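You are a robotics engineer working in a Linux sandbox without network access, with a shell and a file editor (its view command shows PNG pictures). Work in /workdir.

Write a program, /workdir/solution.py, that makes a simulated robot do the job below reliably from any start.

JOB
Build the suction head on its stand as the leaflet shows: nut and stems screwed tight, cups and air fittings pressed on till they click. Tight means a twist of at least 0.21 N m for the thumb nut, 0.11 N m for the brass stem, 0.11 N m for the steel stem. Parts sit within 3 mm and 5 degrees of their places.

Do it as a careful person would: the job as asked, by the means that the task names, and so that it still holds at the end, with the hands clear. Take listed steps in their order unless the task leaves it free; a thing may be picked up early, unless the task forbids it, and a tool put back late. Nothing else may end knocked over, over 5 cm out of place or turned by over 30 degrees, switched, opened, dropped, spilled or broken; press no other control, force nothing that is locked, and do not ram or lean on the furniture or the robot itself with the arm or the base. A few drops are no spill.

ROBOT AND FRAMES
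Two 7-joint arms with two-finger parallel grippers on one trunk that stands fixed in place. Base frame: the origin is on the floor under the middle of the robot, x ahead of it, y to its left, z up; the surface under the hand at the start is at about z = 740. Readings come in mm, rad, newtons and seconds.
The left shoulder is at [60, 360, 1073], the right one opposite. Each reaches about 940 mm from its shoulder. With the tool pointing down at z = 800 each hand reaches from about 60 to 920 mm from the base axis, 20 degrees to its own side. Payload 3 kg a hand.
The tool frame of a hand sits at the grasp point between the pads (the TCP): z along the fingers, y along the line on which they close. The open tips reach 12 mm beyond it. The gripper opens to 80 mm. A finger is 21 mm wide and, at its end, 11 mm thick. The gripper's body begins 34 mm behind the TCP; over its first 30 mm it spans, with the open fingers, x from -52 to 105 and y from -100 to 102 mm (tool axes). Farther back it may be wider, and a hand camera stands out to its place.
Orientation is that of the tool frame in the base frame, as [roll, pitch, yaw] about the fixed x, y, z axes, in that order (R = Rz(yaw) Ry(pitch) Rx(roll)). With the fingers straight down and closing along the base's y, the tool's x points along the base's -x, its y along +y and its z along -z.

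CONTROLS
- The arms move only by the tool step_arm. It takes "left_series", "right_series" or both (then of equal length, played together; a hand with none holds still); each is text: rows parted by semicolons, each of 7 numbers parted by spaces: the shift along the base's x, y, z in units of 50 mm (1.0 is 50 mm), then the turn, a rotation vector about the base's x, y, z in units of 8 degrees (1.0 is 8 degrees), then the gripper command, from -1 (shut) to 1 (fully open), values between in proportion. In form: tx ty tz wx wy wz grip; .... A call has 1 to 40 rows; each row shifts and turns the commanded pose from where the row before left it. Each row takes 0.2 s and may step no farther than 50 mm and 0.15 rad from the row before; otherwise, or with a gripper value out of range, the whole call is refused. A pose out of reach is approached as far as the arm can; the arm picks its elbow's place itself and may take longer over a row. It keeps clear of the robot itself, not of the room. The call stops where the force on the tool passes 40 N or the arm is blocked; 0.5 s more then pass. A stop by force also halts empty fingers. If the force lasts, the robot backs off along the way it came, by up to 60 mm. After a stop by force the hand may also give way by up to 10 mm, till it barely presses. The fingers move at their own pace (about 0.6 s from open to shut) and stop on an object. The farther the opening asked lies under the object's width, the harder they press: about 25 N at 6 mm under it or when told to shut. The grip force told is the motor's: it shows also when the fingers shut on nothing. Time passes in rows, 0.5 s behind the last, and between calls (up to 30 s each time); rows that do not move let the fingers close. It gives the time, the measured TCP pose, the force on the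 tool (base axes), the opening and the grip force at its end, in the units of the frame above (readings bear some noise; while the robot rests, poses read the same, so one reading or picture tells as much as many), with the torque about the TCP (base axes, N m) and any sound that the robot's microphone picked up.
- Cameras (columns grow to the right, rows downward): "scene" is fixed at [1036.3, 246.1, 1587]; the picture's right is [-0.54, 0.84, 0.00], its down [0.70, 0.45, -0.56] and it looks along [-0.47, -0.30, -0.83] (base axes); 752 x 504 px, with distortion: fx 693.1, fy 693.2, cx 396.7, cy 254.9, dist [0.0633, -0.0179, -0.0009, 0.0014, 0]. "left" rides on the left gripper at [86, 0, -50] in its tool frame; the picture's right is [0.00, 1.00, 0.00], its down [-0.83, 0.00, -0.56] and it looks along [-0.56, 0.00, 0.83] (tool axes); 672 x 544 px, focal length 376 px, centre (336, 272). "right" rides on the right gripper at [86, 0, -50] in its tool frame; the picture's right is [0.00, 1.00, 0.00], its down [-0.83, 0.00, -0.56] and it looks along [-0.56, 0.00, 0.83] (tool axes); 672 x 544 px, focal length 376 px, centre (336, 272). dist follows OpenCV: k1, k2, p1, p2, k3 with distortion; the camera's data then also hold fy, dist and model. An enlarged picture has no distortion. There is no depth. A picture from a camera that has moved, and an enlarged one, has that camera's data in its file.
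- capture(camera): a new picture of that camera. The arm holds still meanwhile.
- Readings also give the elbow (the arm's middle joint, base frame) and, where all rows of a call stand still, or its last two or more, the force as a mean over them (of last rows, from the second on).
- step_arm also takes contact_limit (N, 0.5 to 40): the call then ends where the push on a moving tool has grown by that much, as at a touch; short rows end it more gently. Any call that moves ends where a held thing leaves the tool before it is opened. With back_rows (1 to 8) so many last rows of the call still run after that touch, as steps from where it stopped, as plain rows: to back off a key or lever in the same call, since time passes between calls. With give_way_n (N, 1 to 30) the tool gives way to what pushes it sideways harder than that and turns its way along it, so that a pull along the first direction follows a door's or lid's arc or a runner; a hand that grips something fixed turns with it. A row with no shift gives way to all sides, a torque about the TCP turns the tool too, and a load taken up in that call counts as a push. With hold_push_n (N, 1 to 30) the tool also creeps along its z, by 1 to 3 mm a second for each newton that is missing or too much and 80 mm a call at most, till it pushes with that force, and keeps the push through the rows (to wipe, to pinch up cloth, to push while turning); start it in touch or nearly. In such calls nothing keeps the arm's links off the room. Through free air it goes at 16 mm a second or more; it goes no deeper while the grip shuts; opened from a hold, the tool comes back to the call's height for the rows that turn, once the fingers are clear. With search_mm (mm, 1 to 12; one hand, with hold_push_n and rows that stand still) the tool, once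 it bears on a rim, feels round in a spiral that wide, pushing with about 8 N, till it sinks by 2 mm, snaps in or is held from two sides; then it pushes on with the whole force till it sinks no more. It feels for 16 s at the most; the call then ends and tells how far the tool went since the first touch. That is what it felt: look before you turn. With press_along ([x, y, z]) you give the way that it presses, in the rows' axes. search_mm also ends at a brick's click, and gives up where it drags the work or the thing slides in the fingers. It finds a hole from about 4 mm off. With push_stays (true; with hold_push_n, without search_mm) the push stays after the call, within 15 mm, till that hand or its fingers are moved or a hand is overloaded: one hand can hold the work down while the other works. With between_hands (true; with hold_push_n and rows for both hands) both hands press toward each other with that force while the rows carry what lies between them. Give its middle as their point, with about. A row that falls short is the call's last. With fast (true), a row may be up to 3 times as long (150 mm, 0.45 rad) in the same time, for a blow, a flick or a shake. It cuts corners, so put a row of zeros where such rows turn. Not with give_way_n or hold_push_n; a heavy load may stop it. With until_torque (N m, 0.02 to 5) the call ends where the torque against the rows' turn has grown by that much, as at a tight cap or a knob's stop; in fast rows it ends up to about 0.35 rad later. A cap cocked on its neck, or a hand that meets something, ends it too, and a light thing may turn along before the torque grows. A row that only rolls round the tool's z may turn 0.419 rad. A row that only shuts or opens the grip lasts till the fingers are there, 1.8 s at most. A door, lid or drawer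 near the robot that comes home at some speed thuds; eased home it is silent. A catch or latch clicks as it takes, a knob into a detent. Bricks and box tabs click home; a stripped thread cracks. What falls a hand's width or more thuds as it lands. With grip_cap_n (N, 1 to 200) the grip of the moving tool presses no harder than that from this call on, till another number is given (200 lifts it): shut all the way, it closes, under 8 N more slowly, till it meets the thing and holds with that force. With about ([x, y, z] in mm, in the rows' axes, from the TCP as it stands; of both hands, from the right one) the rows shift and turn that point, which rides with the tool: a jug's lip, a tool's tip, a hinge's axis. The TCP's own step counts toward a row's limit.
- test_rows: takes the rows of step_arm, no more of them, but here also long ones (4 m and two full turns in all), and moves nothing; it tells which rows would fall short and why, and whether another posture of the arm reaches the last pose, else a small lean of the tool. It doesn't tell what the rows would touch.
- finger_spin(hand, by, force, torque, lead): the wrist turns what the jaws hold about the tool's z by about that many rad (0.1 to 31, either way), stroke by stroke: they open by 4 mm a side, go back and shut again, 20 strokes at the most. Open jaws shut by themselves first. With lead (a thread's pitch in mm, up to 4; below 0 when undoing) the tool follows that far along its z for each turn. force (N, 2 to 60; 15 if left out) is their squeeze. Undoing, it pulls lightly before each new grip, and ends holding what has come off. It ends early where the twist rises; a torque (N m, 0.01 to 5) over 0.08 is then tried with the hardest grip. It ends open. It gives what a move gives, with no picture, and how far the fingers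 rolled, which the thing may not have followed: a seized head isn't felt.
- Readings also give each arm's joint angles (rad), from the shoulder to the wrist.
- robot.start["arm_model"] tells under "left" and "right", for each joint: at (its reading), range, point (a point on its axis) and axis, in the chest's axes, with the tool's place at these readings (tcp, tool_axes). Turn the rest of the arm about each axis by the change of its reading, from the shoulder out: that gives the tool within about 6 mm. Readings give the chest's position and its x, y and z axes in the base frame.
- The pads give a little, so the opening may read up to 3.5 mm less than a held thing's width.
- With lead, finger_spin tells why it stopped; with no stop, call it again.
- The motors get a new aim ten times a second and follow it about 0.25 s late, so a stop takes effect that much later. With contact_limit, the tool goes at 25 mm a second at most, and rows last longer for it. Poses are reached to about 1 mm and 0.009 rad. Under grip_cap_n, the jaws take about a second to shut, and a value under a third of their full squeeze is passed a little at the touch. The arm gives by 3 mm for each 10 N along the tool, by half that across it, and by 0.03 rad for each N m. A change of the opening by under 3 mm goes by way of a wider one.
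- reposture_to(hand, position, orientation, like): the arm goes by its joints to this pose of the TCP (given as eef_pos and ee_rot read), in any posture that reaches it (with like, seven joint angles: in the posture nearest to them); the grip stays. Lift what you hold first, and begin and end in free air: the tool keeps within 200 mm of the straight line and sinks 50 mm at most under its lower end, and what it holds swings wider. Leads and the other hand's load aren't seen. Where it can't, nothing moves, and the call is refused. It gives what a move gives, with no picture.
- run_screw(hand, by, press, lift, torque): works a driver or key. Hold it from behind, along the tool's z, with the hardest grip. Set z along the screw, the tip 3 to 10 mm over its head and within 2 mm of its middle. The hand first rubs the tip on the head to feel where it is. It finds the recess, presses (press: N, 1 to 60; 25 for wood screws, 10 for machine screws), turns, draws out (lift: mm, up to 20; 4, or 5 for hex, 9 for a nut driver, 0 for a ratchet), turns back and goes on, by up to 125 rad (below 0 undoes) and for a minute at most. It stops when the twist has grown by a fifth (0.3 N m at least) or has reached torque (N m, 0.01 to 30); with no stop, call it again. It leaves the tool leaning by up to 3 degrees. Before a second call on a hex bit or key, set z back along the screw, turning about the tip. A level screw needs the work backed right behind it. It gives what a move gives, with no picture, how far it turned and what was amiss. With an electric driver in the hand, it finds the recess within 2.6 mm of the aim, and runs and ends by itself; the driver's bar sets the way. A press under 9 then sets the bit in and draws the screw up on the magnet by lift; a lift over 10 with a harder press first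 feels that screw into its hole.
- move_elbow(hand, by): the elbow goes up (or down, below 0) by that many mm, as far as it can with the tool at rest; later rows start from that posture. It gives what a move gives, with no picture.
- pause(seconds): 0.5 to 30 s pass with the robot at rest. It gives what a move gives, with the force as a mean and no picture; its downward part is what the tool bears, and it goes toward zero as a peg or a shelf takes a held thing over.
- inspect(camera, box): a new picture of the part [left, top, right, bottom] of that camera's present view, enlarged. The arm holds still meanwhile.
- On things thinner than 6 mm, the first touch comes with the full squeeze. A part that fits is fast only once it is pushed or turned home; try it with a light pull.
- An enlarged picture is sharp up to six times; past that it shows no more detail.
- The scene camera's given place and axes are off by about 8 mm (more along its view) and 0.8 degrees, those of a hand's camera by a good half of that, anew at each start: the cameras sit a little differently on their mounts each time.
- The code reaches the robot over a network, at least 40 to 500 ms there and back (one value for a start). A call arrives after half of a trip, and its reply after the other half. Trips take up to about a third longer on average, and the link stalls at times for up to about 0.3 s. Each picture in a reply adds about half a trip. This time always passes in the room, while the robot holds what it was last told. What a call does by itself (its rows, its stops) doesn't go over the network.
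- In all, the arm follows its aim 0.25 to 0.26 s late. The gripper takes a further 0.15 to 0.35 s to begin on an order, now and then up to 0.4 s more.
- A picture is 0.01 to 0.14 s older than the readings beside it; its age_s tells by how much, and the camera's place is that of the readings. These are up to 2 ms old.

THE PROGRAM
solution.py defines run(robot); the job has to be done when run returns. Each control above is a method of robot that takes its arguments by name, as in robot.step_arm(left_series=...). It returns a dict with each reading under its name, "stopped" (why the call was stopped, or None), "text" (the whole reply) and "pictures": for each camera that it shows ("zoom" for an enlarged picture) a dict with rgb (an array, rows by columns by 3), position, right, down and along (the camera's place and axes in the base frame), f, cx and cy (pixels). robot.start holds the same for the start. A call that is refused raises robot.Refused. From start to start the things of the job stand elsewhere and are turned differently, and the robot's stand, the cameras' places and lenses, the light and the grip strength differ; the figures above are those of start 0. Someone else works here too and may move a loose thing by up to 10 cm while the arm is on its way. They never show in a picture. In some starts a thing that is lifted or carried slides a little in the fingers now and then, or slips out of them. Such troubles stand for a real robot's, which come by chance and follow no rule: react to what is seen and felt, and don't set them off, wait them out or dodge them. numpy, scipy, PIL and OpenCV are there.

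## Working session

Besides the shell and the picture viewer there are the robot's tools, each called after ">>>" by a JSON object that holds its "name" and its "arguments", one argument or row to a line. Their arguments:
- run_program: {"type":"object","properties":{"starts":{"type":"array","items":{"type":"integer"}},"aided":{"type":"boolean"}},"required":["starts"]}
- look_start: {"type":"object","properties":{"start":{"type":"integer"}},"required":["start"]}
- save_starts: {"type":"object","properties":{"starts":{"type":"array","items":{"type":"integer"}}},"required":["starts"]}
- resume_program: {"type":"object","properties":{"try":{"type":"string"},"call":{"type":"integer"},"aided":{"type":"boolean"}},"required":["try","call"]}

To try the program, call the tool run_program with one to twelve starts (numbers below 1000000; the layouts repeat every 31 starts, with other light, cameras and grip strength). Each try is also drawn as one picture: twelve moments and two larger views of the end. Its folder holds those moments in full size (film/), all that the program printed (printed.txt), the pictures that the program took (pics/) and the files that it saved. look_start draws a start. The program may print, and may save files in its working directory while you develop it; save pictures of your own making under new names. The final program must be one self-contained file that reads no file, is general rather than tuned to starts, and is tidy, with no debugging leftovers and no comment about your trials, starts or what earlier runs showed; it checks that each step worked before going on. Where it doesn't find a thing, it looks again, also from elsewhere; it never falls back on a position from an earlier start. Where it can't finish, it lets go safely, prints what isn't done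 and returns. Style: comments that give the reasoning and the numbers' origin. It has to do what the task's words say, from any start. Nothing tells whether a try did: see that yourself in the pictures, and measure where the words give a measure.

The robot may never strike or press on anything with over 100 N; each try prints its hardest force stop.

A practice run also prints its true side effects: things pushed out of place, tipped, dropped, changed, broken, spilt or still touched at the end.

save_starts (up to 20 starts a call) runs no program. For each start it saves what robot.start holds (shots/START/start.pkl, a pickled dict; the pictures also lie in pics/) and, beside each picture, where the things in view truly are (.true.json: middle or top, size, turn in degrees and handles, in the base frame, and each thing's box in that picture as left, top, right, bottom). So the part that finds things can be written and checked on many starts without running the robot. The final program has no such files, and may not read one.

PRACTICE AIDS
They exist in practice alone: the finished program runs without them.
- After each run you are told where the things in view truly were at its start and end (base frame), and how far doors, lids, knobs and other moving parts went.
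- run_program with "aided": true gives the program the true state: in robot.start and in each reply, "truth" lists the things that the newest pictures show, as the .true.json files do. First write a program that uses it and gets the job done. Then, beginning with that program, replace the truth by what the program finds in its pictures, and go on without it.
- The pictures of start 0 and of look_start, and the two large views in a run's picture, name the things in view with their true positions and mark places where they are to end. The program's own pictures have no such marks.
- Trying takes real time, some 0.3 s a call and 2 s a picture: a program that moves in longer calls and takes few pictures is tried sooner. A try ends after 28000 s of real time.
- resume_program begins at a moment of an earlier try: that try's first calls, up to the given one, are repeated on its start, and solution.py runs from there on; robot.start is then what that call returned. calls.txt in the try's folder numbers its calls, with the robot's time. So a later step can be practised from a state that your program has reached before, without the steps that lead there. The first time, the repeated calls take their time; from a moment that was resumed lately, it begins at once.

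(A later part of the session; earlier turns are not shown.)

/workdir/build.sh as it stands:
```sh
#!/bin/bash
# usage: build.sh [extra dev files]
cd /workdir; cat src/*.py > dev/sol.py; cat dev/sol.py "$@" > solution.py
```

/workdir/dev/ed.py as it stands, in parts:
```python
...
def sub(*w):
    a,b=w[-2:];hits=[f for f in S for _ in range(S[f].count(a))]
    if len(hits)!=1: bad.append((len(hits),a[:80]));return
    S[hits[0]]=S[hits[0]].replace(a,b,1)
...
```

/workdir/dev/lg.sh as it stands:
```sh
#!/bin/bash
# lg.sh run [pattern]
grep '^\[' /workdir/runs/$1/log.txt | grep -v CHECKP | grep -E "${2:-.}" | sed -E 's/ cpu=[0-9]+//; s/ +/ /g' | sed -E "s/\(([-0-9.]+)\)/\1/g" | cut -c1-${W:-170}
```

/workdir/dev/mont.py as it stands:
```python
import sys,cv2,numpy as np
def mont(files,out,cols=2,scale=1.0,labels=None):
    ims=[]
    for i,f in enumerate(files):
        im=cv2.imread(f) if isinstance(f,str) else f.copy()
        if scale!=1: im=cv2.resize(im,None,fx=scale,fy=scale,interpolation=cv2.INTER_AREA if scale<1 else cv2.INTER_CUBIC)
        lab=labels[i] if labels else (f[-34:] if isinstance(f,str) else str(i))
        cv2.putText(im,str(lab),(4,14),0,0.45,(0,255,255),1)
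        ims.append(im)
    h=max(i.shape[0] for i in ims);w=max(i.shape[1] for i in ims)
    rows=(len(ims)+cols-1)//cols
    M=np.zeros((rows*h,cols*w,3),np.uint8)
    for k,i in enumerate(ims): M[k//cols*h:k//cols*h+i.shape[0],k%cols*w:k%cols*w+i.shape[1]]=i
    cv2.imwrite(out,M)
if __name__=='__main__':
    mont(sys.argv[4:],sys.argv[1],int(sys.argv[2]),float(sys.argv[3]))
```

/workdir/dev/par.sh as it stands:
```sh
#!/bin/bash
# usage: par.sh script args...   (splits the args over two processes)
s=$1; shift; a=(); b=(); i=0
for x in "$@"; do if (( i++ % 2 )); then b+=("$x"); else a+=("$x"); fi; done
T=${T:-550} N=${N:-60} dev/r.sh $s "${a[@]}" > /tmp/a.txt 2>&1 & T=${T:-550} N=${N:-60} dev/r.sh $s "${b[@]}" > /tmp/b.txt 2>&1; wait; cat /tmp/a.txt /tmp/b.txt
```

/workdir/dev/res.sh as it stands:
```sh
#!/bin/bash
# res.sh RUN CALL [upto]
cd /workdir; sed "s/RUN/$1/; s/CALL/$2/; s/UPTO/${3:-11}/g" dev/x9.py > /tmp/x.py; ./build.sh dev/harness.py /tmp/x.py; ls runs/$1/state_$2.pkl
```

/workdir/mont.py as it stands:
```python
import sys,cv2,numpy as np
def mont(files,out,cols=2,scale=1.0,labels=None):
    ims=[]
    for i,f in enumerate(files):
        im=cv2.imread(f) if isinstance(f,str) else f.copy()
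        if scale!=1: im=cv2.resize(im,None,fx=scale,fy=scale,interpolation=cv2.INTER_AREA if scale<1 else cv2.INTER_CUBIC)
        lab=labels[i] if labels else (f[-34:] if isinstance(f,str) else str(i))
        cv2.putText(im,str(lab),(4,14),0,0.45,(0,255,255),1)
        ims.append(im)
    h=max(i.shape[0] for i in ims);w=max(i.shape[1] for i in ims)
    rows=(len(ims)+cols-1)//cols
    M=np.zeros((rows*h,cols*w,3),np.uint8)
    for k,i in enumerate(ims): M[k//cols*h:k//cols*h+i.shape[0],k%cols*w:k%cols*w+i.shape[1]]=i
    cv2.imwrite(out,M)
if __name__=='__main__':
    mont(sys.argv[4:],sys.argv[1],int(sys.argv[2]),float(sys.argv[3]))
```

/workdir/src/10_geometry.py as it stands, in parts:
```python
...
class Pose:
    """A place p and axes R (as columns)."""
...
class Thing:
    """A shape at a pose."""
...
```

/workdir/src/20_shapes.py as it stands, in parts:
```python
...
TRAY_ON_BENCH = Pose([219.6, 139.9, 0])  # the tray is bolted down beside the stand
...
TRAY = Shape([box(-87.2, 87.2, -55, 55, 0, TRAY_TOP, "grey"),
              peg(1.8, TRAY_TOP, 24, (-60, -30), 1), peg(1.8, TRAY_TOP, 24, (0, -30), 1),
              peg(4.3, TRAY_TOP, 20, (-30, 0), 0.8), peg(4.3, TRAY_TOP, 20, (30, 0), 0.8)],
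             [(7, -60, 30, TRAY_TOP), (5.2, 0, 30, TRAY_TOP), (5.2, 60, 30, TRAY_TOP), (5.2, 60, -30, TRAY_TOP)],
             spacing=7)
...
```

```bash
cd /workdir && cat src/60_grips.py && cat dev/ed.py && cat dev/plan2.py
```

```text
# ---------------------------------------------------------------------------
# Choosing a grip that is free both where the part is and where it is to go.
# ---------------------------------------------------------------------------

HOVER = 50.0  # so far above a grip the camera has the part near the middle of its picture


class Grip:
    """The tool's pose on a part that has spin 0, and the width between the pads."""

    def __init__(self, local, width, cost, along=0.0, thin=False):
        self.local, self.width, self.cost, self.along, self.thin = local, width, cost, along, thin
        self.endwise = abs(local.R[2, 1]) > 0.5

    def tool(self, pose, spin):
        return pose @ upright([self.along, 0, 0], spin) @ self.local

    def suits(self, part):
        """The pads meet the part before anything else of the hand does, and cover enough of it."""
        points = self.tool(Pose(), np.pi / 2 * (part.shape is FLANGE)).into(part.shape.cloud)
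        touching = np.abs(np.abs(points[:, 1]) - self.width / 2) < 1.0
        held = points[touching & under_pads(points, 2.5), 1]
        return held.min(initial=0) < 0 < held.max(initial=0) and Hand(self.width + 4).gap(Pose(), points, 5) > 1


def under_pads(points, margin):
    return (np.abs(points[:, 0]) < 10.5 - margin) & (points[:, 2] > -5.5 + margin) & (points[:, 2] < 12 - margin)


def band_grip(band, pitch, offset, cost):
    """The pads on one of a part's bands, the hand tipped about the closing line and set off to one side."""
    along, lowest, width = band
    tool, heights = Pose([offset, 0, 0], pitched(0, pitch)), np.arange(-20, 20, 0.1)
    tool = tool.raised(lowest - heights[under_pads(tool.into(heights[:, None] * UP), 0)].min(initial=20))
    if abs(pitch) < 1.2:
        # A tipped finger's corner must stay above what the part stands on.
        tool = tool.raised(max(0.0, 1.3 - Hand(0).lowest(tool, fingers_only=True)))
    return Grip(tool, width, cost, along, 0 < lowest < 2)


@functools.lru_cache(None)
def band_grips(part, pitches, offsets=(0, 3, -3, 6, -6, 8, -8, 9.5, -9.5, 11, -11)):
    """Cheapest first. Tipped with the camera's side up, the hand has more room and a steeper view than the other way."""
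    grips = [band_grip(band, pitch, offset, 0.5 * rank + 2.5 * abs(pitch) + 0.3 * (pitch < 0) + 0.12 * abs(offset))
             for (rank, band), pitch, offset in itertools.product(enumerate(part.bands), pitches, offsets)
             if (band[1] < 0) == (abs(pitch) > np.pi / 2)]
    return sorted((grip for grip in grips if grip.suits(part)), key=lambda grip: grip.cost)


@functools.lru_cache(None)
def end_grips(part):
    """A lying part between its two ends, for where there is no room beside it."""
    height = part.shape.cloud[:, 2].max()
    grips = [Grip(Pose([above, aside, height / 2], [[0, 0, -1], [-side, 0, 0], [0, side, 0]]), height, 3 + 0.12 * (above + abs(aside)))
             for above, aside, side in itertools.product((0, 3, 5, 7, 9), (0, 4, -4, 8, -8), (1, -1))]
    return sorted((grip for grip in grips if grip.suits(part)), key=lambda grip: grip.cost)


def mounting_grips(part):
    """What is screwed on has to lie along the tool's z. Between the cups only a hand tipped far over has room."""
    if part.twist:
        return band_grips(part, (0,), (0,))
    return band_grips(part, (0, 0.15, -0.15, 0.3, -0.3, 0.45) + (0.85, 0.95, 1.05) * (part.shape is FITTING))


def moving_grips(part):
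    """To set a lying part up, the hand is tipped one way as it takes it and the other way as it sets it down."""
    if part.pose.tilt < 0.5:
        return band_grips(part, (0, 0.15, -0.15, 0.3, -0.3, 0.45, -0.45, 0.6, 0.75, 0.9))
    grips = band_grips(part, tuple(side * pitch for pitch in np.arange(0.3, 2.9, 0.05) for side in (1, -1)))
    return grips + end_grips(part) if part.pose.lying else grips


# The hand at one end of a plan: turned by spin about the part's axis, and opened so far. The way is the shift
# from there to free air: it goes up, and then perhaps out to the side.
Stance = collections.namedtuple("Stance", "cost spin opening way")


class Plan:
    """Which arm takes a part with which grip, and how it stands at the part and at the goal."""

    def __init__(self, arm, grip, take, leave, goal, skew=0.0):
        self.arm, self.grip, self.take, self.leave, self.goal, self.skew = arm, grip, take, leave, goal, skew
        self.cost = grip.cost + take.cost + leave.cost

    def turned(self, pose):
        """The part's pose at a goal: it is turned about its axis by what the two stances differ."""
        return pose @ upright([0, 0, 0], self.leave.spin - self.take.spin)


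def shifts_along(way):
    """The gap to what a part stands on is left aside by counting from 4 mm up."""
    up, out = way * UP, way * [1, 1, 0]
    return [UP * height for height in (4, 15, 28) if height < way[2]] \
        + [up + out * share for share in ((0, 0.15, 0.3, 0.6, 1) if out.any() else (0,))]


class Planner:
    SPINS = np.arange(24) * np.pi / 12

    def __init__(self, bench, part, things=None):
        self.bench, self.part = bench, part
        self.things = [thing for thing in things or bench.things() if thing is not part]
        # The same questions come up again and again.
        self.space, self.room, self.best_stance = map(functools.lru_cache(None), (self.space, self.room, self.best_stance))
        # Where there is no room to grip a lying rod square, the fingers may turn it as they shut. A disc would turn away.
        skews = (0.3, -0.3, 0.5, -0.5) if part.pose.lying and part.shape in (BRASS_STEM, STEEL_STEM, FITTING) else ()
        self.skews = {part.pose: 0.0} | {part.skewed(skew): skew for skew in skews}

    def spins(self, grip, pose):
        """The tool arm is gripped across; a part that doesn't stand is gripped with the closing line level."""
        if self.part.shape is ARM:
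            return [0.0, np.pi]
        if abs(np.sin(pose.tilt)) < 0.25:
            return [] if grip.endwise else self.SPINS
        return bearing(pose.R[2]) + np.array([0, 0.3, -0.3, 0.6, -0.6] if grip.endwise else [0, np.pi])

    def space(self, arm, pose):
        return Space(self.bench, arm, self.things, pose.p)

    def ways(self, tool):
        """With their prices: straight up; or, for a hand tipped by over 45 degrees, just off the seat and then back."""
        yield 0.0, UP * max(HOVER, self.part.entry + 15)
        if tool.axis[2] > -0.7:
            yield 1.0, UP * (self.part.entry + 4) - 70 * unit(tool.axis * [1, 1, 0])

    def room(self, grip, pose, spin):
        """The stance with the most room for the hand and the part on their way; None where there is none."""
        space, tool, skew, found = self.space(self.bench.working, pose), grip.tool(pose, spin), self.skews.get(pose), []
        cloud = self.part.cloud if skew else pose.out(self.part.shape.cloud)
        for play, price in ((14, 0.6), (22, 0.3), (32, 0)) if skew else ((4, 1.5), (7, 0.6), (14, 0)):
            opening = min(grip.width + play, 80)
            if space.hand_gap(tool, opening, 2) < 1.0:
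                break
            for toll, way in self.ways(tool):
                shifts = shifts_along(way)
                gap = min(space.hand_gap(tool.shifted(shift), opening, 6) for shift in shifts)
                own = min(Hand(opening).gap(tool.shifted(shift), cloud, 3.5) for shift in [0 * UP] + shifts[:3])
                if gap > 1.2 and own > 1.5 and all(Thing(self.part.shape, pose.shifted(shift)).gap(space.cloud) > -1
                                                   for shift in shifts if shift[2] > self.part.entry + 3):
                    found.append(Stance(price + toll + 0.4 * max(0, 5 - min(gap, own + 2)), spin, opening, way))
                    break
        return min(found, key=lambda stance: stance.cost, default=None)

    def best_stance(self, arm, grip, pose, spins=None):
        """The best way for this arm to have the part there, at one of the spins or at any; None if there is none."""
        choices, best = [], None
        for spin in spins or self.spins(grip, pose):
            tool = grip.tool(pose, spin)
            if tool.axis[2] < -0.3 and arm.joints.may_reach(tool) and not self.bench.has_failed(tool):
                # The middle of the wrist's range lies 0.78 rad to the inside of the arm's direction.
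                aside = wrap(yaw_and_lean(tool.R)[0] - bearing(tool.p - arm.joints.shoulder) + 0.78 * arm.side)
                # The camera is best on the side of the tool arm's hub.
                blind = self.part.shape is ARM and abs(wrap(spin)) > 1
                choices.append((0.06 * aside ** 2 + 0.5 * (1 + tool.axis[2]) + 0.3 * blind, spin, tool))
        for cost, spin, tool in sorted(choices, key=lambda choice: choice[0]):
            space = self.space(arm, pose)
            stance = None if best and cost >= best.cost - 0.05 else self.room(grip, pose, spin)
            if stance and (not best or cost + stance.cost < best.cost) \
                    and space.reaches(tool) and space.reaches(tool.shifted(stance.way).raised(30)):
                best = stance._replace(cost=cost + stance.cost)
        return best

    def clears_table(self, grip, pose):
        """A quick first test, which holds for any place on the table."""
        tools = (grip.tool(pose, spin) for spin in self.spins(grip, pose)[:5])
        return any(tool.axis[2] < -0.3 and Hand(grip.width + 4).lowest(tool) > self.bench.table + 1 for tool in tools)

    def can_hold(self, grips, pose, dearest=np.inf):
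        stances = (self.best_stance(arm, grip, pose) for grip in grips for arm in self.bench.arms)
        return any(stance and stance.cost < dearest for stance in stances)

    def leave(self, arm, grip, spin, goals, dearest=np.inf):
        """The cheapest of the goals for a part held like that, as (stance, goal); None if there is none."""
        best = None
        for cost, goal in goals:
            if cost < dearest - 0.2:
                # With holes to line up, the turn at the goal follows from the turn at the start.
                keyed = self.part.period and goal.tilt < 0.01
                stance = self.best_stance(arm, grip, goal, tuple(spin + np.arange(0, 6.2, self.part.period)) if keyed else None)
                if stance and cost + stance.cost < dearest:
                    dearest = cost + stance.cost
                    best = (stance._replace(cost=dearest), goal)
        return best

    def plan(self, grips, goals):
        """The cheapest plan to bring the part to one of the goals, given as (cost, pose); None if there is none."""
        grips = [grip for grip in grips if goals and self.clears_table(grip, self.part.pose) and self.clears_table(grip, goals[0][1])]
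        for start, skew in self.skews.items() if grips else ():
            free = not skew or Thing(self.part.shape, start.raised(3)).gap(self.space(self.bench.working, start).cloud) > 0
            plan = self.plan_from(start, grips, goals) if free else None
            if plan:
                return plan
        return None

    def plan_from(self, start, grips, goals):
        best, least = None, min(cost for cost, _ in goals)
        for grip, arm in itertools.product(grips, self.bench.arms):
            toll = self.bench.toll(arm)
            spare = best.cost - grip.cost - toll if best else np.inf
            # A single goal is the seat. There is least room there, so it is tried first.
            if spare < least + 0.3 or len(goals) == 1 and not self.part.period and not self.leave(arm, grip, 0, goals, spare):
                continue
            for spins in [(spin,) for spin in self.spins(grip, start)] if self.part.period else [None]:
                take = spare > least + 0.3 and self.best_stance(arm, grip, start, spins)
                leave = take and self.leave(arm, grip, take.spin, goals, spare - take.cost)
                if leave:
                    best = Plan(arm, grip, take._replace(cost=take.cost + toll), *leave, self.skews.get(start, 0.0))
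                    spare = best.cost - grip.cost - toll
        return best


    # Where no grip is free, the shut fingers push the part over the mat to where one is.

    def pushed(self, point, push):
        """Where the part gets. Pushed off its middle, it turns too: its friction is spread over its whole face."""
        points = self.part.pose.out(self.part.shape.points)
        centre, spread = points.mean(0), points[:, :2].var(0).sum()
        lever = np.cross(point - centre, unit(push))[2]
        share = spread / (spread + lever ** 2)
        return self.part.pose.turned(UP * share * length(push) * lever / spread, centre).shifted(push * share)

    def pusher(self, point, push):
        """An arm, and its pose 5 mm short of the part with the tips 3 mm over the table; None where there is no room."""
        hand, cloud = Hand(0), self.part.cloud
        for pitch, spin, arm in itertools.product((0, 0.3, -0.3, 0.6), np.arange(4) * np.pi / 2, sorted(self.bench.arms, key=self.bench.toll)):
            tool, space = Pose(point, pitched(bearing(push) + spin, pitch)), self.space(arm, self.part.pose)
            tool = tool.raised(cloud[:, 2].min() + 3 - hand.lowest(tool))
            while min(hand.gap(tool.raised(height), cloud, 6) for height in (0, 15, 30)) < 5:
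                tool = tool.shifted(-unit(push))
            shifts = shifts_along(UP * HOVER) + [push * share for share in np.linspace(0, 1, 7)]
            if not self.bench.has_failed(tool) and all(space.hand_gap(tool.shifted(shift), 0, 3) > 2 for shift in shifts) \
                    and all(space.reaches(tool.shifted(shift)) for shift in (0 * UP, push, UP * 80)):
                return arm, tool
        return None

    def shove(self):
        """The shortest push after which the part can be gripped, as (arm, tool, push, goal); None if there is none."""
        part, cloud = self.part, self.space(self.bench.working, self.part.pose).cloud
        centre, gap = part.pose.out(part.shape.points.mean(0)), min(5, part.gap(cloud) - 0.5)
        lines = [(centre, level(angle)) for angle in self.SPINS]
        if part.shape is ARM:
            lines = [(centre + part.pose.R[:, 0] * along, part.pose.R[:, 1] * side) for along in (0, -30, -55, 30, 60) for side in (1, -1)]
        for distance, (point, way) in itertools.product((30, 45, 60, 80), lines):
            poses = [self.pushed(point, way * distance * share) for share in (0.2, 0.4, 0.6, 0.8, 1)]
            if all(Thing(part.shape, pose).gap(cloud) > gap for pose in poses) and self.bench.mat[Chart.cells(poses[-1].p)] > 25:
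                pusher = self.pusher(point, way * (distance + 5))
                if pusher and self.can_hold(moving_grips(part), poses[-2], 2.5):
                    return *pusher, way * (distance + 5), poses[-1]
        return None

import glob,atexit,sys
S={f:open(f).read() for f in glob.glob('/workdir/src/*.py')};bad=[]
def sub(*w):
    a,b=w[-2:];hits=[f for f in S for _ in range(S[f].count(a))]
    if len(hits)!=1: bad.append((len(hits),a[:80]));return
    S[hits[0]]=S[hits[0]].replace(a,b,1)
@atexit.register
def save():
    if bad: print('EDIT FAILED, nothing written',bad);return
    for f in S: open(f,'w').write(S[f])
# dry run of the decisions on true layouts
from off import *
from t6 import truth_of,setup
def job_for(run):
    s=int(run.split('start')[1]);r=Rb();r.start=pickle.load(open(f'shots/{s%31}/start.pkl','rb'))
    j=Job(r);b=j.bench;V,known,b.table=setup(run);b.stand,b.tray,b.leaflet=known;b.mat=mat_outline(V,b.table);b.arms[0].camera.known=True
    f='dev/cache_parts_'+os.path.basename(run)+'.pkl'
    if os.path.exists(f):
        for p,q in zip(b.parts,pickle.load(open(f,'rb'))): p.pose=q
    n=sol.note;sol.note=lambda *w:0;b.survey(V,b.workplace());sol.note=n;pickle.dump([p.pose for p in b.parts],open(f,'wb'))
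    return j
def dry(j):
    b=j.bench;H=j.hands
    def take(part,plan): b.working=plan.arm;plan.arm.camera.known=True;return True
    def put(part,plan): part.pose=plan.turned(plan.goal)
    def mount(part,plan): part.pose=b.seat(part);part.done=True
    def ex(part): part.examined=True
    def seek(part): print('SEEK',part.name);part.pose=b.seat(part);part.done=True
    H.take,H.put_down,H.mount,H.withdraw,b.examine,b.seek,H.centre,j.inspect=take,put,mount,lambda *a:0,ex,seek,lambda p:print('centre',p.arm.name,p.grip.local.axis,p.take) or True,lambda:0
    b.look_round=lambda *a:0
    def shove(part,arm,tool,push,goal): part.pose=goal
    H.shove=shove
    t=time.time();j.assemble();print(f'{time.time()-t:.1f}s')
if __name__=='__main__':
  for run in sys.argv[1:]:
    print(run);dry(job_for(run))
```

```bash
cd /workdir/dev && cat > e.py <<'E'
from ed import sub
sub('''        self.stand, self.leaflet, self.tray = stand, leaflet, Thing(TRAY, stand.pose @ TRAY_ON_BENCH)
''','''        # Its pale edges tell its place to about 3 mm, and a touch would move it: it counts as standing that much nearer.
        leaflet.pose = leaflet.pose @ Pose([0, -3, 0])
        self.stand, self.leaflet, self.tray = stand, leaflet, Thing(TRAY, stand.pose @ TRAY_ON_BENCH)
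''')
E
python3 e.py; sed -i 's/np.radians(t\[.yaw.\]))@L0)/np.radians(t["yaw"]))@L0@Pose([0,-3,0]))/' lay.py; grep -n "L0" lay.py; cd ..; dev/res.sh 025_start41 38 1; ls runs | tr '\n' ' '; (T=560 dev/par.sh dev/lay.py $(seq 0 30) > /tmp/lay.txt 2>&1 &)
```

```text
16:    L0=upright([788,-182,740],np.radians(-132)).inverse()@ref.leaflet.pose;t=T['leaflet'][0]
17:    b.leaflet=Thing(LEAFLET,upright([*t['centre'][:2],740],np.radians(t["yaw"]))@L0@Pose([0,-3,0]))
runs/025_start41/state_38.pkl
003_start5 004_start3 005_start3 006_start3 007_start3 008_start3 009_start0 009_start10 009_start23 009_start5 010_start12 010_start15 010_start29 010_start3 010_start6 010_start7 011_start0 011_start3 012_start1 012_start25 012_start3 013_start25 013_start3 014_start3 015_start3 016_start3 017_start3 018_start3 019_start3 020_start3 021_start3 022_start3 023_start0 023_start12 023_start3 023_start6 024_start1 024_start10 024_start12 024_start15 024_start3 024_start5 024_start6 024_start7 025_start33 025_start34 025_start35 025_start36 025_start37 025_start39 025_start40 025_start41 025_start42 025_start44 025_start45 025_start46 026_start39 027_start39 028_start46 029_start39 030_start34 031_start39 032_start34 033_start39 
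```

>>> {"name": "resume_program", "arguments": {
  "try": "025_start41",
  "call": 38
}}

```text
start 41: the program ran to its end; ended at 241 s after 62 calls; force stops 0; side effects: none; picture: runs/034_start41/film.png
truly, at the start (base frame, mm): tool flange middle [774.0, -2.0, 772.0], turned 65.0 degrees; spacer middle [869.0, -24.0, 747.0], turned 71.0 degrees; tool arm middle [634.0, -166.0, 745.0], turned -1.0 degrees; thick washer middle [577.0, -99.0, 744.0], turned 165.0 degrees; brass stem middle [476.0, -72.0, 770.0], turned -105.0 degrees; suction cup middle [581.0, 6.0, 762.0], turned -149.0 degrees; steel stem middle [480.0, -224.0, 770.0], turned 172.0 degrees; suction cup middle [296.0, -124.0, 753.0], turned 149.0 degrees; air fitting middle [350.0, -51.0, 754.0], turned -53.0 degrees; air fitting middle [391.0, -219.0, 754.0], turned -79.0 degrees; thumb nut middle [796.0, -93.0, 749.0], turned -80.0 degrees; leaflet middle [542.0, -389.0, 873.0], turned 170.0 degrees; seal carton middle [875.0, -425.0, 755.0], turned -178.0 degrees; seal carton middle [872.0, -482.0, 755.0], turned 177.0 degrees
truly, at the end (base frame, mm): tool flange middle [635.0, 0.0, 802.0], turned -1.0 degrees; spacer middle [744.0, -251.0, 747.0], turned 1.0 degrees; tool arm middle [634.0, -166.0, 745.0], turned -1.0 degrees; thick washer middle [577.0, -99.0, 744.0], turned 165.0 degrees; brass stem middle [476.0, -72.0, 770.0], turned -105.0 degrees; suction cup middle [581.0, 6.0, 762.0], turned -149.0 degrees; steel stem middle [480.0, -224.0, 770.0], turned 172.0 degrees; suction cup middle [296.0, -124.0, 753.0], turned 149.0 degrees; air fitting middle [350.0, -51.0, 754.0], turned -53.0 degrees; air fitting middle [391.0, -219.0, 754.0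], turned -79.0 degrees; thumb nut middle [796.0, -93.0, 749.0], turned -80.0 degrees; leaflet middle [542.0, -389.0, 873.0], turned 170.0 degrees
undone ['spacer', 'tool arm', 'washer', 'thumb nut', 'brass stem', 'steel stem', 'black cup', 'orange cup', 'inner air fitting', 'outer air fitting']
```

```bash
cd /workdir; dev/lg.sh 025_start41 | sed -n 14,50p; ls runs/025_start41/*.pkl | tr '\n' ' '; echo; dev/lg.sh 034_start41
```

```text
[28 t=38] search washer 0.594 [ 577.4 -100.05 739.51] 0.000
[28 t=38] plan tool flange ('left', 0.8, ([-0.15, 0. , -0.99]), 0, ([ 0. , 0. , 38.1]), (21.8, ([ 0., 0., 50.])), (21.8, ([ 0., 0., 50.])))
[30 t=69] sight tool flange [ 0.06 -0.86 -0. ] -0.002 0.784 0.575
[33 t=75] width 6.900 7.800 [ 0.16 0.74 -0.57] 200
[35 t=78] hold tool flange 0.000 [ 0. -0.01 0.46] -0.021 0.632 0.517 6.900
[35 t=78] hold tool flange -1.500 [ 0. -0.01 0.62] -0.021 0.657 0.515 6.900
[38 t=84] SETBACK the tool flange has slipped
[44 t=93] search tool flange 0.319 [765.1 2.23 767.83] 1.555
[59 t=136] search tool flange 0.312 [761.04 0.45 768.83] 1.568
[65 t=179] search tool flange 0.000 None None
[71 t=193] search tool flange 0.000 None None
[77 t=211] search tool flange 0.000 None None
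[80 t=217] elbow [ 0.62 0.6 0.53 1.63 -0.21 1.1 0.85] False None
[83 t=222] elbow [ 0.79 0.56 0.27 1.61 -0.3 1.09 -0.86] False None
[85 t=226] search tool flange 0.000 None None
[91 t=252] search tool flange 0.000 None None
[97 t=280] search tool flange 0.000 None None
[103 t=295] search tool flange 0.000 None None
[109 t=317] search tool flange 0.000 None None
[115 t=348] search tool flange 0.000 None None
[121 t=371] search tool flange 0.000 None None
[127 t=387] search tool flange 0.361 [760.4 7.86 769.48] 1.624
[133 t=416] search tool flange 0.255 [769.5 25.27 771.25] 1.922
[146 t=448] calibrated right 0.806 [634.89 -0.33 739.82] -3.135 [-0.11 0. 0.11] [-1.71 0.82 2.24]
[152 t=461] search tool flange 0.000 None None
[158 t=473] search tool flange 0.000 None None
[164 t=484] search tool flange 0.000 None None
[170 t=498] search tool flange 0.000 None None
[170 t=498] SETBACK the tool flange is nowhere to be seen
[176 t=511] search tool flange 0.413 [763.03 3.53 773.3 ] 1.912
[182 t=532] examined tool flange [ 1.75 2.75 -0.51] 1.912 2.006 0.496 0.489
[182 t=532] aside tool flange 12 None
[182 t=532] aside tool flange 12 None
[182 t=532] aside tool flange 24 None
[182 t=532] aside tool flange 24 None
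[182 t=532] aside tool flange 24 None
[182 t=532] aside tool flange 0 None
runs/025_start41/state_170.pkl runs/025_start41/state_176.pkl runs/025_start41/state_182.pkl runs/025_start41/state_187.pkl runs/025_start41/state_28.pkl runs/025_start41/state_308.pkl runs/025_start41/state_38.pkl runs/025_start41/state_398.pkl runs/025_start41/state_404.pkl 
[44 t=92] search tool flange 0.622 [779.58 20.96 739.81] 0.000
[44 t=92] aside spacer 12 None
[44 t=92] aside tool flange 12 ('left', 1.54, ([ 0., 0., -1.]), ([ 0., 0., 38.]), ([360. , 20. , 740.04]), 0.0, 0.0, (21.8, ([ 0., 0., 50.])))
[46 t=113] sight tool flange [ 0.31 0.17 -0. ] 0.001 0.834 0.566
[49 t=119] width 7.100 7.800 [-0.39 0.57 0.49] 200
[51 t=122] hold tool flange 0.000 [0.01 0. 0.05] -0.022 0.681 0.539 7.100
[51 t=122] hold tool flange -1.500 [0.01 0. 0.13] -0.023 0.687 0.535 7.100
[54 t=133] put down tool flange [ 1.28 -1. 0.11] [0.3 0.4 0.6] True
[57 t=137] sight tool flange [ 0.22 0.08 -0. ] 0.017 0.825 0.580
[57 t=137] aside spacer 12 ('right', 5.58, ([-0.56, 0. , -0.83]), ([ 3. , 0. , 17.13]), ([ 744. , -252. , 740.04]), 0.0, 0.0, (65.8, ([ 0., 0., 61.])))
[70 t=167] calibrated right 0.789 [635.17 -0.14 739.64] -3.134 [0.27 0.13 0.05] [-2.35 0.23 2.51]
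[72 t=177] sight spacer [ 0.4 -1.11 -0. ] -0.030 0.926 0.480
[75 t=184] width 50.700 51.800 [-0.05 -1.15 1.25] 200
[77 t=188] hold spacer 0.000 [ 0. 0. -0.21] 0.008 0.753 0.470 50.700
[77 t=188] hold spacer -1.500 [ 0. 0. -0.14] 0.007 0.747 0.469 50.700
[80 t=197] put down spacer [ 0.4 0.18 -0.53] [ 0.4 -1.5 0.4] True
[83 t=201] sight spacer [-0.29 0.02 -0. ] -0.004 0.903 0.432
[83 t=201] plan tool flange ('right', 0.07, ([ 0., 0., -1.]), 0, ([ 0., 0., 38.]), (21.8, ([ 0., 0., 50.])), (21.8, ([ 0., 0., 50.])))
[85 t=213] sight tool flange [ 0.21 -0.19 -0. ] 0.003 0.698 0.553
[88 t=219] width 7.000 7.800 [0.39 0.31 0.46] 200
[90 t=222] hold tool flange 0.000 [ 0. -0. -0.4] 0.024 0.571 0.455 7.000
[92 t=226] hold tool flange 0.000 [ 0. -0. -0.03] 0.005 0.577 0.457 7.000
[92 t=226] hold tool flange -1.500 [ 0. -0. 0.1] 0.005 0.579 0.463 7.000
[94 t=231] lower tool flange [0.3 0.14 0.28] [-0.3 -0.3 0.1] True
[98 t=236] head [ 0.72 0.06 -0. ] 0.000 -0.000 0.872
[99 t=236] sight tool flange [ 0.75 -0.03 -0. ] -0.011 0.856 0.539
```

>>> {"name": "resume_program", "arguments": {
  "try": "025_start41",
  "call": 44
}}

```text
start 41: the program ran to its end; ended at 293 s after 78 calls; force stops 0; side effects: none; picture: runs/035_start41/film.png
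truly, at the start (base frame, mm): tool flange middle [774.0, -2.0, 772.0], turned 65.0 degrees; spacer middle [869.0, -24.0, 747.0], turned 71.0 degrees; tool arm middle [634.0, -166.0, 745.0], turned -1.0 degrees; thick washer middle [577.0, -99.0, 744.0], turned 165.0 degrees; brass stem middle [476.0, -72.0, 770.0], turned -105.0 degrees; suction cup middle [581.0, 6.0, 762.0], turned -149.0 degrees; steel stem middle [480.0, -224.0, 770.0], turned 172.0 degrees; suction cup middle [296.0, -124.0, 753.0], turned 149.0 degrees; air fitting middle [350.0, -51.0, 754.0], turned -53.0 degrees; air fitting middle [391.0, -219.0, 754.0], turned -79.0 degrees; thumb nut middle [796.0, -93.0, 749.0], turned -80.0 degrees; leaflet middle [542.0, -389.0, 873.0], turned 170.0 degrees; seal carton middle [875.0, -425.0, 755.0], turned -178.0 degrees; seal carton middle [872.0, -482.0, 755.0], turned 177.0 degrees
truly, at the end (base frame, mm): tool flange middle [635.0, 0.0, 802.0], turned -1.0 degrees; spacer middle [744.0, -252.0, 747.0], turned -44.0 degrees; tool arm middle [634.0, -166.0, 745.0], turned -1.0 degrees; thick washer middle [577.0, -99.0, 744.0], turned 165.0 degrees; brass stem middle [476.0, -72.0, 770.0], turned -105.0 degrees; suction cup middle [581.0, 6.0, 762.0], turned -149.0 degrees; steel stem middle [480.0, -224.0, 770.0], turned 172.0 degrees; suction cup middle [296.0, -124.0, 753.0], turned 149.0 degrees; air fitting middle [350.0, -51.0, 754.0], turned -53.0 degrees; air fitting middle [391.0, -219.0, 754.0], turned -79.0 degrees; thumb nut middle [796.0, -93.0, 749.0], turned -80.0 degrees; leaflet middle [542.0, -389.0, 873.0], turned 170.0 degrees
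undone ['spacer', 'tool arm', 'washer', 'thumb nut', 'brass stem', 'steel stem', 'black cup', 'orange cup', 'inner air fitting', 'outer air fitting']
```

```bash
cd /workdir; dev/lg.sh 035_start41; cat /tmp/a.txt /tmp/b.txt /tmp/lay.txt
```

```text
[44 t=101] search tool flange 0.604 [779.59 21.1 739.87] 0.000
[44 t=101] aside spacer 12 None
[44 t=101] aside tool flange 12 ('left', 1.54, ([ 0., 0., -1.]), ([ 0., 0., 38.]), ([360. , 20. , 740.04]), 0.0, 0.0, (21.8, ([ 0., 0., 50.])))
[46 t=122] sight tool flange [ 0.26 0.05 -0. ] 0.002 0.815 0.565
[49 t=128] width 6.900 7.800 [-0.25 -0.05 0.63] 200
[51 t=131] hold tool flange 0.000 [0. 0. 0.2] -0.021 0.648 0.490 6.900
[51 t=131] hold tool flange -1.500 [0. 0. 0.26] -0.022 0.651 0.492 6.900
[54 t=142] put down tool flange [ 1.04 -0.02 -1.27] [ 0.4 -0.1 0. ] True
[57 t=146] sight tool flange [-0.27 -1.38 -0. ] 0.019 0.776 0.572
[57 t=146] aside spacer 12 ('right', 5.58, ([-0.56, 0. , -0.83]), ([ 3. , 0. , 17.13]), ([ 744. , -252. , 740.04]), 0.0, 0.0, (65.8, ([ 0., 0., 61.])))
[70 t=175] calibrated right 0.809 [634.99 -0.11 739.8 ] -3.135 [0.04 0.21 0.12] [-2.64 0.2 2.49]
[72 t=184] sight spacer [ 0.1 -0.99 -0. ] -0.030 0.921 0.458
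[75 t=192] width 50.800 51.800 [ 1.04 -0.06 -0.45] 200
[78 t=197] SETBACK the spacer has slipped
[85 t=209] search spacer 0.486 [868.6 -23.09 740.41] 0.000
[85 t=209] aside spacer 12 ('right', 2.83, ([-0.56, 0. , -0.83]), ([ 0. , 0. , 17.13]), ([ 744. , -252. , 739.8]), 0.0, 0.0, (65.8, ([ 0., 0., 61.])))
[87 t=222] sight spacer [ 0.95 -0.59 -0. ] -0.002 0.977 0.468
[90 t=229] width 50.800 51.800 [0.25 1.18 0.15] 200
[92 t=233] hold spacer 0.000 [-0. 0. -0.82] -0.014 0.753 0.462 50.800
[95 t=243] put down spacer [ 0.39 0.42 -0.92] [ 1.1 -0.2 -0.1] True
[98 t=248] sight spacer [ 0.02 -0.25 -0. ] 0.015 0.944 0.447
[98 t=248] plan tool flange ('right', 0.07, ([ 0., 0., -1.]), 0, ([ 0., 0., 38.]), (21.8, ([ 0., 0., 50.])), (21.8, ([ 0., 0., 50.])))
[100 t=259] sight tool flange [-0.19 -0.41 -0. ] 0.003 0.714 0.555
[103 t=265] width 7.100 7.800 [ 1.42 -0.69 0.46] 200
[105 t=268] hold tool flange 0.000 [ 0. -0. -0.01] 0.031 0.564 0.494 7.100
[107 t=272] hold tool flange 0.000 [ 0. -0. -0.02] 0.005 0.495 0.472 7.100
[107 t=272] hold tool flange -1.500 [ 0. -0. 0.21] 0.005 0.495 0.476 7.100
[109 t=277] lower tool flange [ 0.38 -0.05 5.7 ] [ 0.2 0.5 -1.5] True
[110 t=283] search [-0.42 -0.45 0.4 ] [-1.16 -0.61 5.64] stopped in row 5 (right hand): it sank and bears again, or is held from two sides; the commanded pose is now the 
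[114 t=287] head [-0.15 -0.12 -0. ] 0.000 -0.000 0.869
[115 t=287] sight tool flange [-0.19 -0.15 -0. ] -0.011 0.838 0.526
```

```bash
cd /workdir; cat dev/off.py; cat dev/k6.py dev/k7.py | head -50; cat /tmp/a.txt /tmp/b.txt /tmp/lay.txt; ps aux | grep lay.py | head -3
```

```text
from util import *
import os,sol
os.chdir('/tmp');exec(open('/workdir/dev/harness.py').read(),vars(sol));os.chdir('/workdir')
sol.note=lambda *w:print(*[f'{x:.3f}' if isinstance(x,(float,np.floating)) else x for x in w]);sol.checkpoint=lambda *a:None
np.set_printoptions(precision=2,suppress=True,linewidth=200)
class Rb:
    Refused=Exception
def offline(path):
    r=Rb();r.start=pickle.load(open(path,'rb'))['start'];os.chdir('/tmp');j=sol.restore(r,'/workdir/'+path,True);os.chdir('/workdir');return j
from off import *
j=offline('runs/024_start6/state_148.pkl');b=j.bench;J=b.arms[0].joints
print(J.low,J.high)
for a in ([0.234,1.382,0.323,0.796,-0.717,0.424,-2.621],[0.215,1.292,0.312,0.916,-0.737,0.401,-2.583]):
    t,P,A=J.forward(np.array(a));print(t.p);print(P[3:].round());
from lay import *
from k4 import draw
import cv2
ims=[]
for s,k in ((5,2),(10,1),(0,8),(15,7)):
    j,_=job_true(s);b=j.bench;c=b.parts[k].middle
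    draw(b,'/tmp/q.png',box=(c[0]-160,c[0]+160,c[1]-160,c[1]+160),k=1.0);ims.append(cv2.resize(cv2.imread('/tmp/q.png'),(320,320)))
    print(s,b.leaflet.pose.into(b.parts[k].cloud)[:,1].max(),[round(t.gap(b.parts[k].cloud)) for t in b.fixed()])
cv2.imwrite('v/a.png',np.hstack(ims))
agent     3686  0.0  0.1   5392  4200 ?        S    18:23   0:00 /bin/bash dev/par.sh dev/lay.py 0 1 2 3 4 5 6 7 8 9 10 11 12 13 14 15 16 17 18 19 20 21 22 23 24 25 26 27 28 29 30
agent     3695  0.0  0.1   5260  4220 ?        S    18:23   0:00 /bin/bash dev/r.sh dev/lay.py 0 2 4 6 8 10 12 14 16 18 20 22 24 26 28 30
agent     3696  0.0  0.1   5260  4188 ?        S    18:23   0:00 /bin/bash dev/r.sh dev/lay.py 1 3 5 7 9 11 13 15 17 19 21 23 25 27 29
```

```bash
cd /workdir; cat src/37_finder.py
```

```text
def heights_of(things, table):
    """Chart of the height above the table of what a part could lie on; pins and the like are left out."""
    chart = np.zeros(Chart.GRID.shape[:2], np.float32)
    for thing in things:
        cloud, cells = thing.cloud, Chart.cells(thing.cloud)
        np.maximum.at(chart, cells, cloud[:, 2] - table)
    return ndimage.grey_opening(ndimage.grey_closing(chart, 5), 5)


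def footprint(things, margin=0):
    """Chart of what the things cover, seen from above, with a margin round them."""
    chart = np.zeros(Chart.GRID.shape[:2], np.uint8)
    for thing in things:
        hull = cv2.convexHull(np.column_stack(Chart.cells(thing.cloud)[::-1]).astype(np.int32))
        cv2.fillConvexPoly(chart, hull, 1)
        cv2.polylines(chart, [hull], True, 1, 1 + round(2 * margin / Chart.CELL))
    return chart > 0


class Finder:
    """Looks for parts in a set of views, within a region of the chart, among the things known already."""

    def __init__(self, views, known, table, region):
        self.views, self.table = views, table
        self.known = [thing for thing in known if thing.shape is not LEAFLET]
        self.floor = heights_of(self.known, table)
        self.bare = ndimage.maximum_filter(self.floor, 3) < 2
        self.region = region
        self.clear = ndimage.binary_erosion(region, iterations=8) & (ndimage.maximum_filter(self.floor, 7) < 2)

    def chart(self, colour, height):
        """A colour's evidence at a height above the mat, or above the plate, arm or tray (10 to 16 mm up)."""
        low, high = (Chart.colour(self.views, colour, self.table + height + more) for more in (0, 12))
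        return np.where(self.floor < 5, low, high) * self.region * (self.floor < 19)

    def spots(self, part, lying):
        """Likely places: patches of its colour on the bare mat and on the fixtures, and whatever isn't mat."""
        colour, height, size = part.cue
        patch = self.chart(colour, 8 if lying else height)
        # Other things on the bench have such colours too, but mostly in larger patches.
        patch -= 0.7 * ndimage.grey_opening(patch, round(1.8 * size / Chart.CELL))
        odd = 1 - Chart.layers(self.views, "mat", self.table + 8).max(0).filled(1)
        spots = []
        for chart, most in ((patch * self.bare, 6), (odd * self.clear, 4), (patch * ~self.bare, 4)):
            spots += [spot for spot in Chart.peaks(chart, size, 0.03, most) if all(length(spot - s) > 8 for s in spots)]
        return [spot + UP * self.table for spot in spots]

    def fixtures(self, height=2):
        """Spots all over what stands so high or higher, where a part may not stand out by its colour."""
        near = (ndimage.maximum_filter(self.floor, 9) > height) & self.region
        return Chart.GRID[::12, ::12][near[::12, ::12]] + UP * self.table

    def arm_poses(self, spot):
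        """The tool arm is long: first its pale patch is matched on the chart."""
        chart = self.chart("pale", 10) * self.bare
        outline = ARM.solids[0].lines[0][::4] - ARM.middle
        points = np.concatenate([outline * [0.95, 0.75, 0], outline * [1.06, 1.35, 0]])
        signs, middles, best = np.repeat([1, -0.7], len(outline)), spot + square(80, 5), (-np.inf, None)
        for yaw in np.radians(np.arange(0, 360, 5)):
            near = middles[np.abs((middles - spot) @ level(yaw + np.pi / 2)) < 12]
            scores = chart[Chart.cells(near[:, None] + points @ turn(UP * yaw).T)] @ signs
            if scores.max() > best[0]:
                best = (scores.max(), upright(near[scores.argmax()], yaw))
        return [best[1] @ upright([0, 0, 0], more) @ Pose(-ARM.middle * [1, 1, 0]) for more in (-0.04, 0, 0.04)]

    def match(self, part, poses, spot, reach, highest=19):
        """The best of the poses round a spot, on any of the surfaces there up to the highest."""
        under = np.unique(np.round(self.floor[Chart.cells(spot + square(reach, 6))] / 8) * 8)
        shifts = np.concatenate([square(reach, 3) + UP * z for z in {0, 8 * (highest > 19), *under[under < highest]}])
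        score, pose = best_match(part.shape, poses, shifts, self.views, 3.5)
        if score < 0.2:
            return 0.0, None
        thing, leaning = Thing(part.shape, pose), 0.15 * (pose.tilt > 0.1)
        near = [other for other in self.known if other.gap(thing.cloud) < 25]
        fit(thing, self.views, [3, 3, 2, leaning, leaning, 0.2], (3, 2, 1.2), near)
        if not self.possible(thing, near):
            return 0.0, None
        # What looked like the part there before and then wasn't has to look more like it each time.
        doubt = 0.8 ** sum(length(place - thing.middle) < 12 for place in part.misses)
        return doubt * float(likeness(thing, np.zeros((1, 3)), self.views, 2, near)[0]), thing.pose

    def possible(self, thing, near):
        """It neither floats (a washer's height is allowed for, as that may be unseen yet) nor is sunk in anything."""
        cloud = thing.cloud
        gaps = np.min([cloud[:, 2] - self.table] + [other.distance(cloud) for other in near], axis=0)
        twin = any(length(other.middle - thing.middle) < 9 for other in near)
        return -4.2 < gaps.min() < 10 and np.mean(gaps < -3) < 0.05 and not twin and self.region[Chart.cells(thing.middle)]

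    def trials(self, part):
        """From the usual to the rare: the likeness that makes a trial needless, poses, a spot and how far round it."""
        for spot in self.spots(part, False):
            yield part.sure, self.arm_poses(spot) if part.shape is ARM else part.poses(spot, [0]), spot, 12
        lying = self.spots(part, True) if len(part.topples) else []
        for spot in lying:
            yield part.sure, part.poses(spot, part.topples), spot, 18
        for spot in self.fixtures() if part.shape is not ARM else []:
            yield 0.85 * part.sure, part.poses(spot, [0]), spot, 12
        # Propped on an edge, a part may have any tilt.
        for spot in lying:
            yield 0.85 * part.sure, part.poses(spot, np.radians([35, 110, 145])), spot, 12
        # One that fell may also lie on top of the head, or beneath its arm.
        for spot in self.fixtures(19) if part.last_place is not None and part.shape is not ARM else []:
            yield 0.85 * part.sure, part.poses(spot, [0, *part.topples]), spot, 12, 85

    def search(self, part):
        """The likeliest pose, as (likeness, pose)."""
        best = (0.0, None)
        for enough, *trial in self.trials(part):
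            if best[0] > enough:
                break
            best = max(best, self.match(part, *trial), key=lambda match: match[0])
        return best
```

```bash
cd /workdir; cat dev/util.py; ls runs/025_start41/pics | sed -n 1,140p | grep png | tr '\n' ' '
```

```text
import json,glob,pickle,sys,time
from sol import *
from mont import mont
np.set_printoptions(precision=3,suppress=True,linewidth=200)
def pic(f):
    j=json.load(open(f[:-4]+'.json'));j['rgb']=cv2.imread(f)[...,::-1].copy();return j
def draw(view,things,others=(),crop=None,gamma=.7,size=None):
    im=(255*(np.clip(view.rgb,0,255)/255)**gamma).astype('u1')[...,::-1].copy()
    k=1;o=np.zeros(2)
    if crop is not None:
        c=view.pixels(crop[0]);h=crop[1]*view.scale(crop[0])/2;k=(size or 400)/(2*h);o=c-h
        im=cv2.warpAffine(im,np.array([[k,0,-o[0]*k],[0,k,-o[1]*k]]),(size or 400,)*2,flags=cv2.INTER_CUBIC)
    for t in things:
        _,px,n=view.outline(t,[x for x in list(things)+list(others) if x is not t])
        for u in (px-o)*k: cv2.circle(im,tuple((u*8).astype(int)),8,(0,255,0),-1,cv2.LINE_AA,3)
    return im
def dims(make,x0,views,pose,freedom,cameras=(),rounds=4,reach=(1.,.6,.4,.4),sig=1.):
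    """fit shape parameters"""
    x=np.array(x0,float);t=Thing(make(x),pose)
    for it in range(rounds):
        t.shape=make(x);fit(t,views,freedom,(reach[it],)*2,cameras=cameras)
        S=[make(x+np.eye(len(x))[i]*.01) for i in range(len(x))]
        J=[];G=[];W=[]
        for v in views:
            eye=t.pose.into(v.pose.p);P,T=t.shape.edges(eye);Q,px,n=v.outline(t)
            if len(Q)<6: continue
            idx=np.linalg.norm(t.pose.out(P)[None]-Q[:,None],axis=2).argmin(1)
            sc=v.scale(t.middle);off,cl=edge_offsets(v,px,n,max(2,reach[it]*sc))
            cols=[]
            for s in S:
                P2=s.edges(eye)[0]
                cols.append(((v.pixels(t.pose.out(P2[idx]))-px)*n).sum(1)/.01/sc if len(P2)==len(P) else np.zeros(len(px)))
            for i in range(3):
                cols.append(((v.pixels(Q+np.eye(3)[i]*.01)-px)*n).sum(1)/.01/sc*(freedom[i]>.01))
            J.append(np.array(cols).T);G.append(off/sc);W.append(cl)
        J,G,W=map(np.concatenate,(J,G,W));d=np.zeros(J.shape[1])
        for k in range(6):
            w=W/(1+((G-J@d)/(reach[it]/2))**2)**2
            d=np.linalg.solve((J.T*w)@J+np.eye(len(d))*.1/sig**2,(J.T*w)@G)
        x+=d[:len(x)];t.pose=t.pose.shifted(d[len(x):])
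    t.shape=make(x);print('share',fit(t,views,freedom,(.4,),cameras=cameras));return x,t
def panoramas(run,cam,n=3):
    fs=sorted(glob.glob(run+'/pics/*_zoom.png'));out=[]
    for k in range(n):
        t=[pic(f) for f in fs[4*k:4*k+4]]
        p=mosaic([t[:2],t[2:]])
        v=View(p,cam);tool=v.told@LENS.inverse();v.screens=fingers(tool,80);out.append(v)
    return out
def truths(s):
    seen={}
    for f in glob.glob(f'shots/{s%31}/pics/*.true.json'):
        for t in json.load(open(f))['things']: seen[(t['name'],tuple(t['centre']))]=t
    return list(seen.values())
000_left.png 000_right.png 000_scene.png 006_zoom.png 007_zoom.png 008_zoom.png 009_zoom.png 011_zoom.png 013_zoom.png 014_zoom.png 015_zoom.png 017_zoom.png 018_zoom.png 020_zoom.png 021_zoom.png 024_zoom.png 026_zoom.png 029_zoom.png 031_zoom.png 034_zoom.png 037_zoom.png 043_zoom.png 049_zoom.png 052_zoom.png 054_zoom.png 057_zoom.png 058_zoom.png 059_zoom.png 060_zoom.png 062_zoom.png 063_zoom.png 064_zoom.png 065_zoom.png 068_zoom.png 069_zoom.png 070_zoom.png 071_zoom.png 074_zoom.png 076_zoom.png 078_zoom.png 081_zoom.png 083_zoom.png 085_zoom.png 088_zoom.png 090_zoom.png 092_zoom.png 095_zoom.png 098_zoom.png 101_zoom.png 104_zoom.png 106_zoom.png 108_zoom.png 111_zoom.png 113_zoom.png 115_zoom.png 118_zoom.png 120_zoom.png 122_zoom.png 125_zoom.png 127_zoom.png 129_zoom.png 132_zoom.png 134_zoom.png 136_zoom.png 139_zoom.png 141_zoom.png 143_zoom.png 145_zoom.png 148_zoom.png 150_zoom.png 
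```

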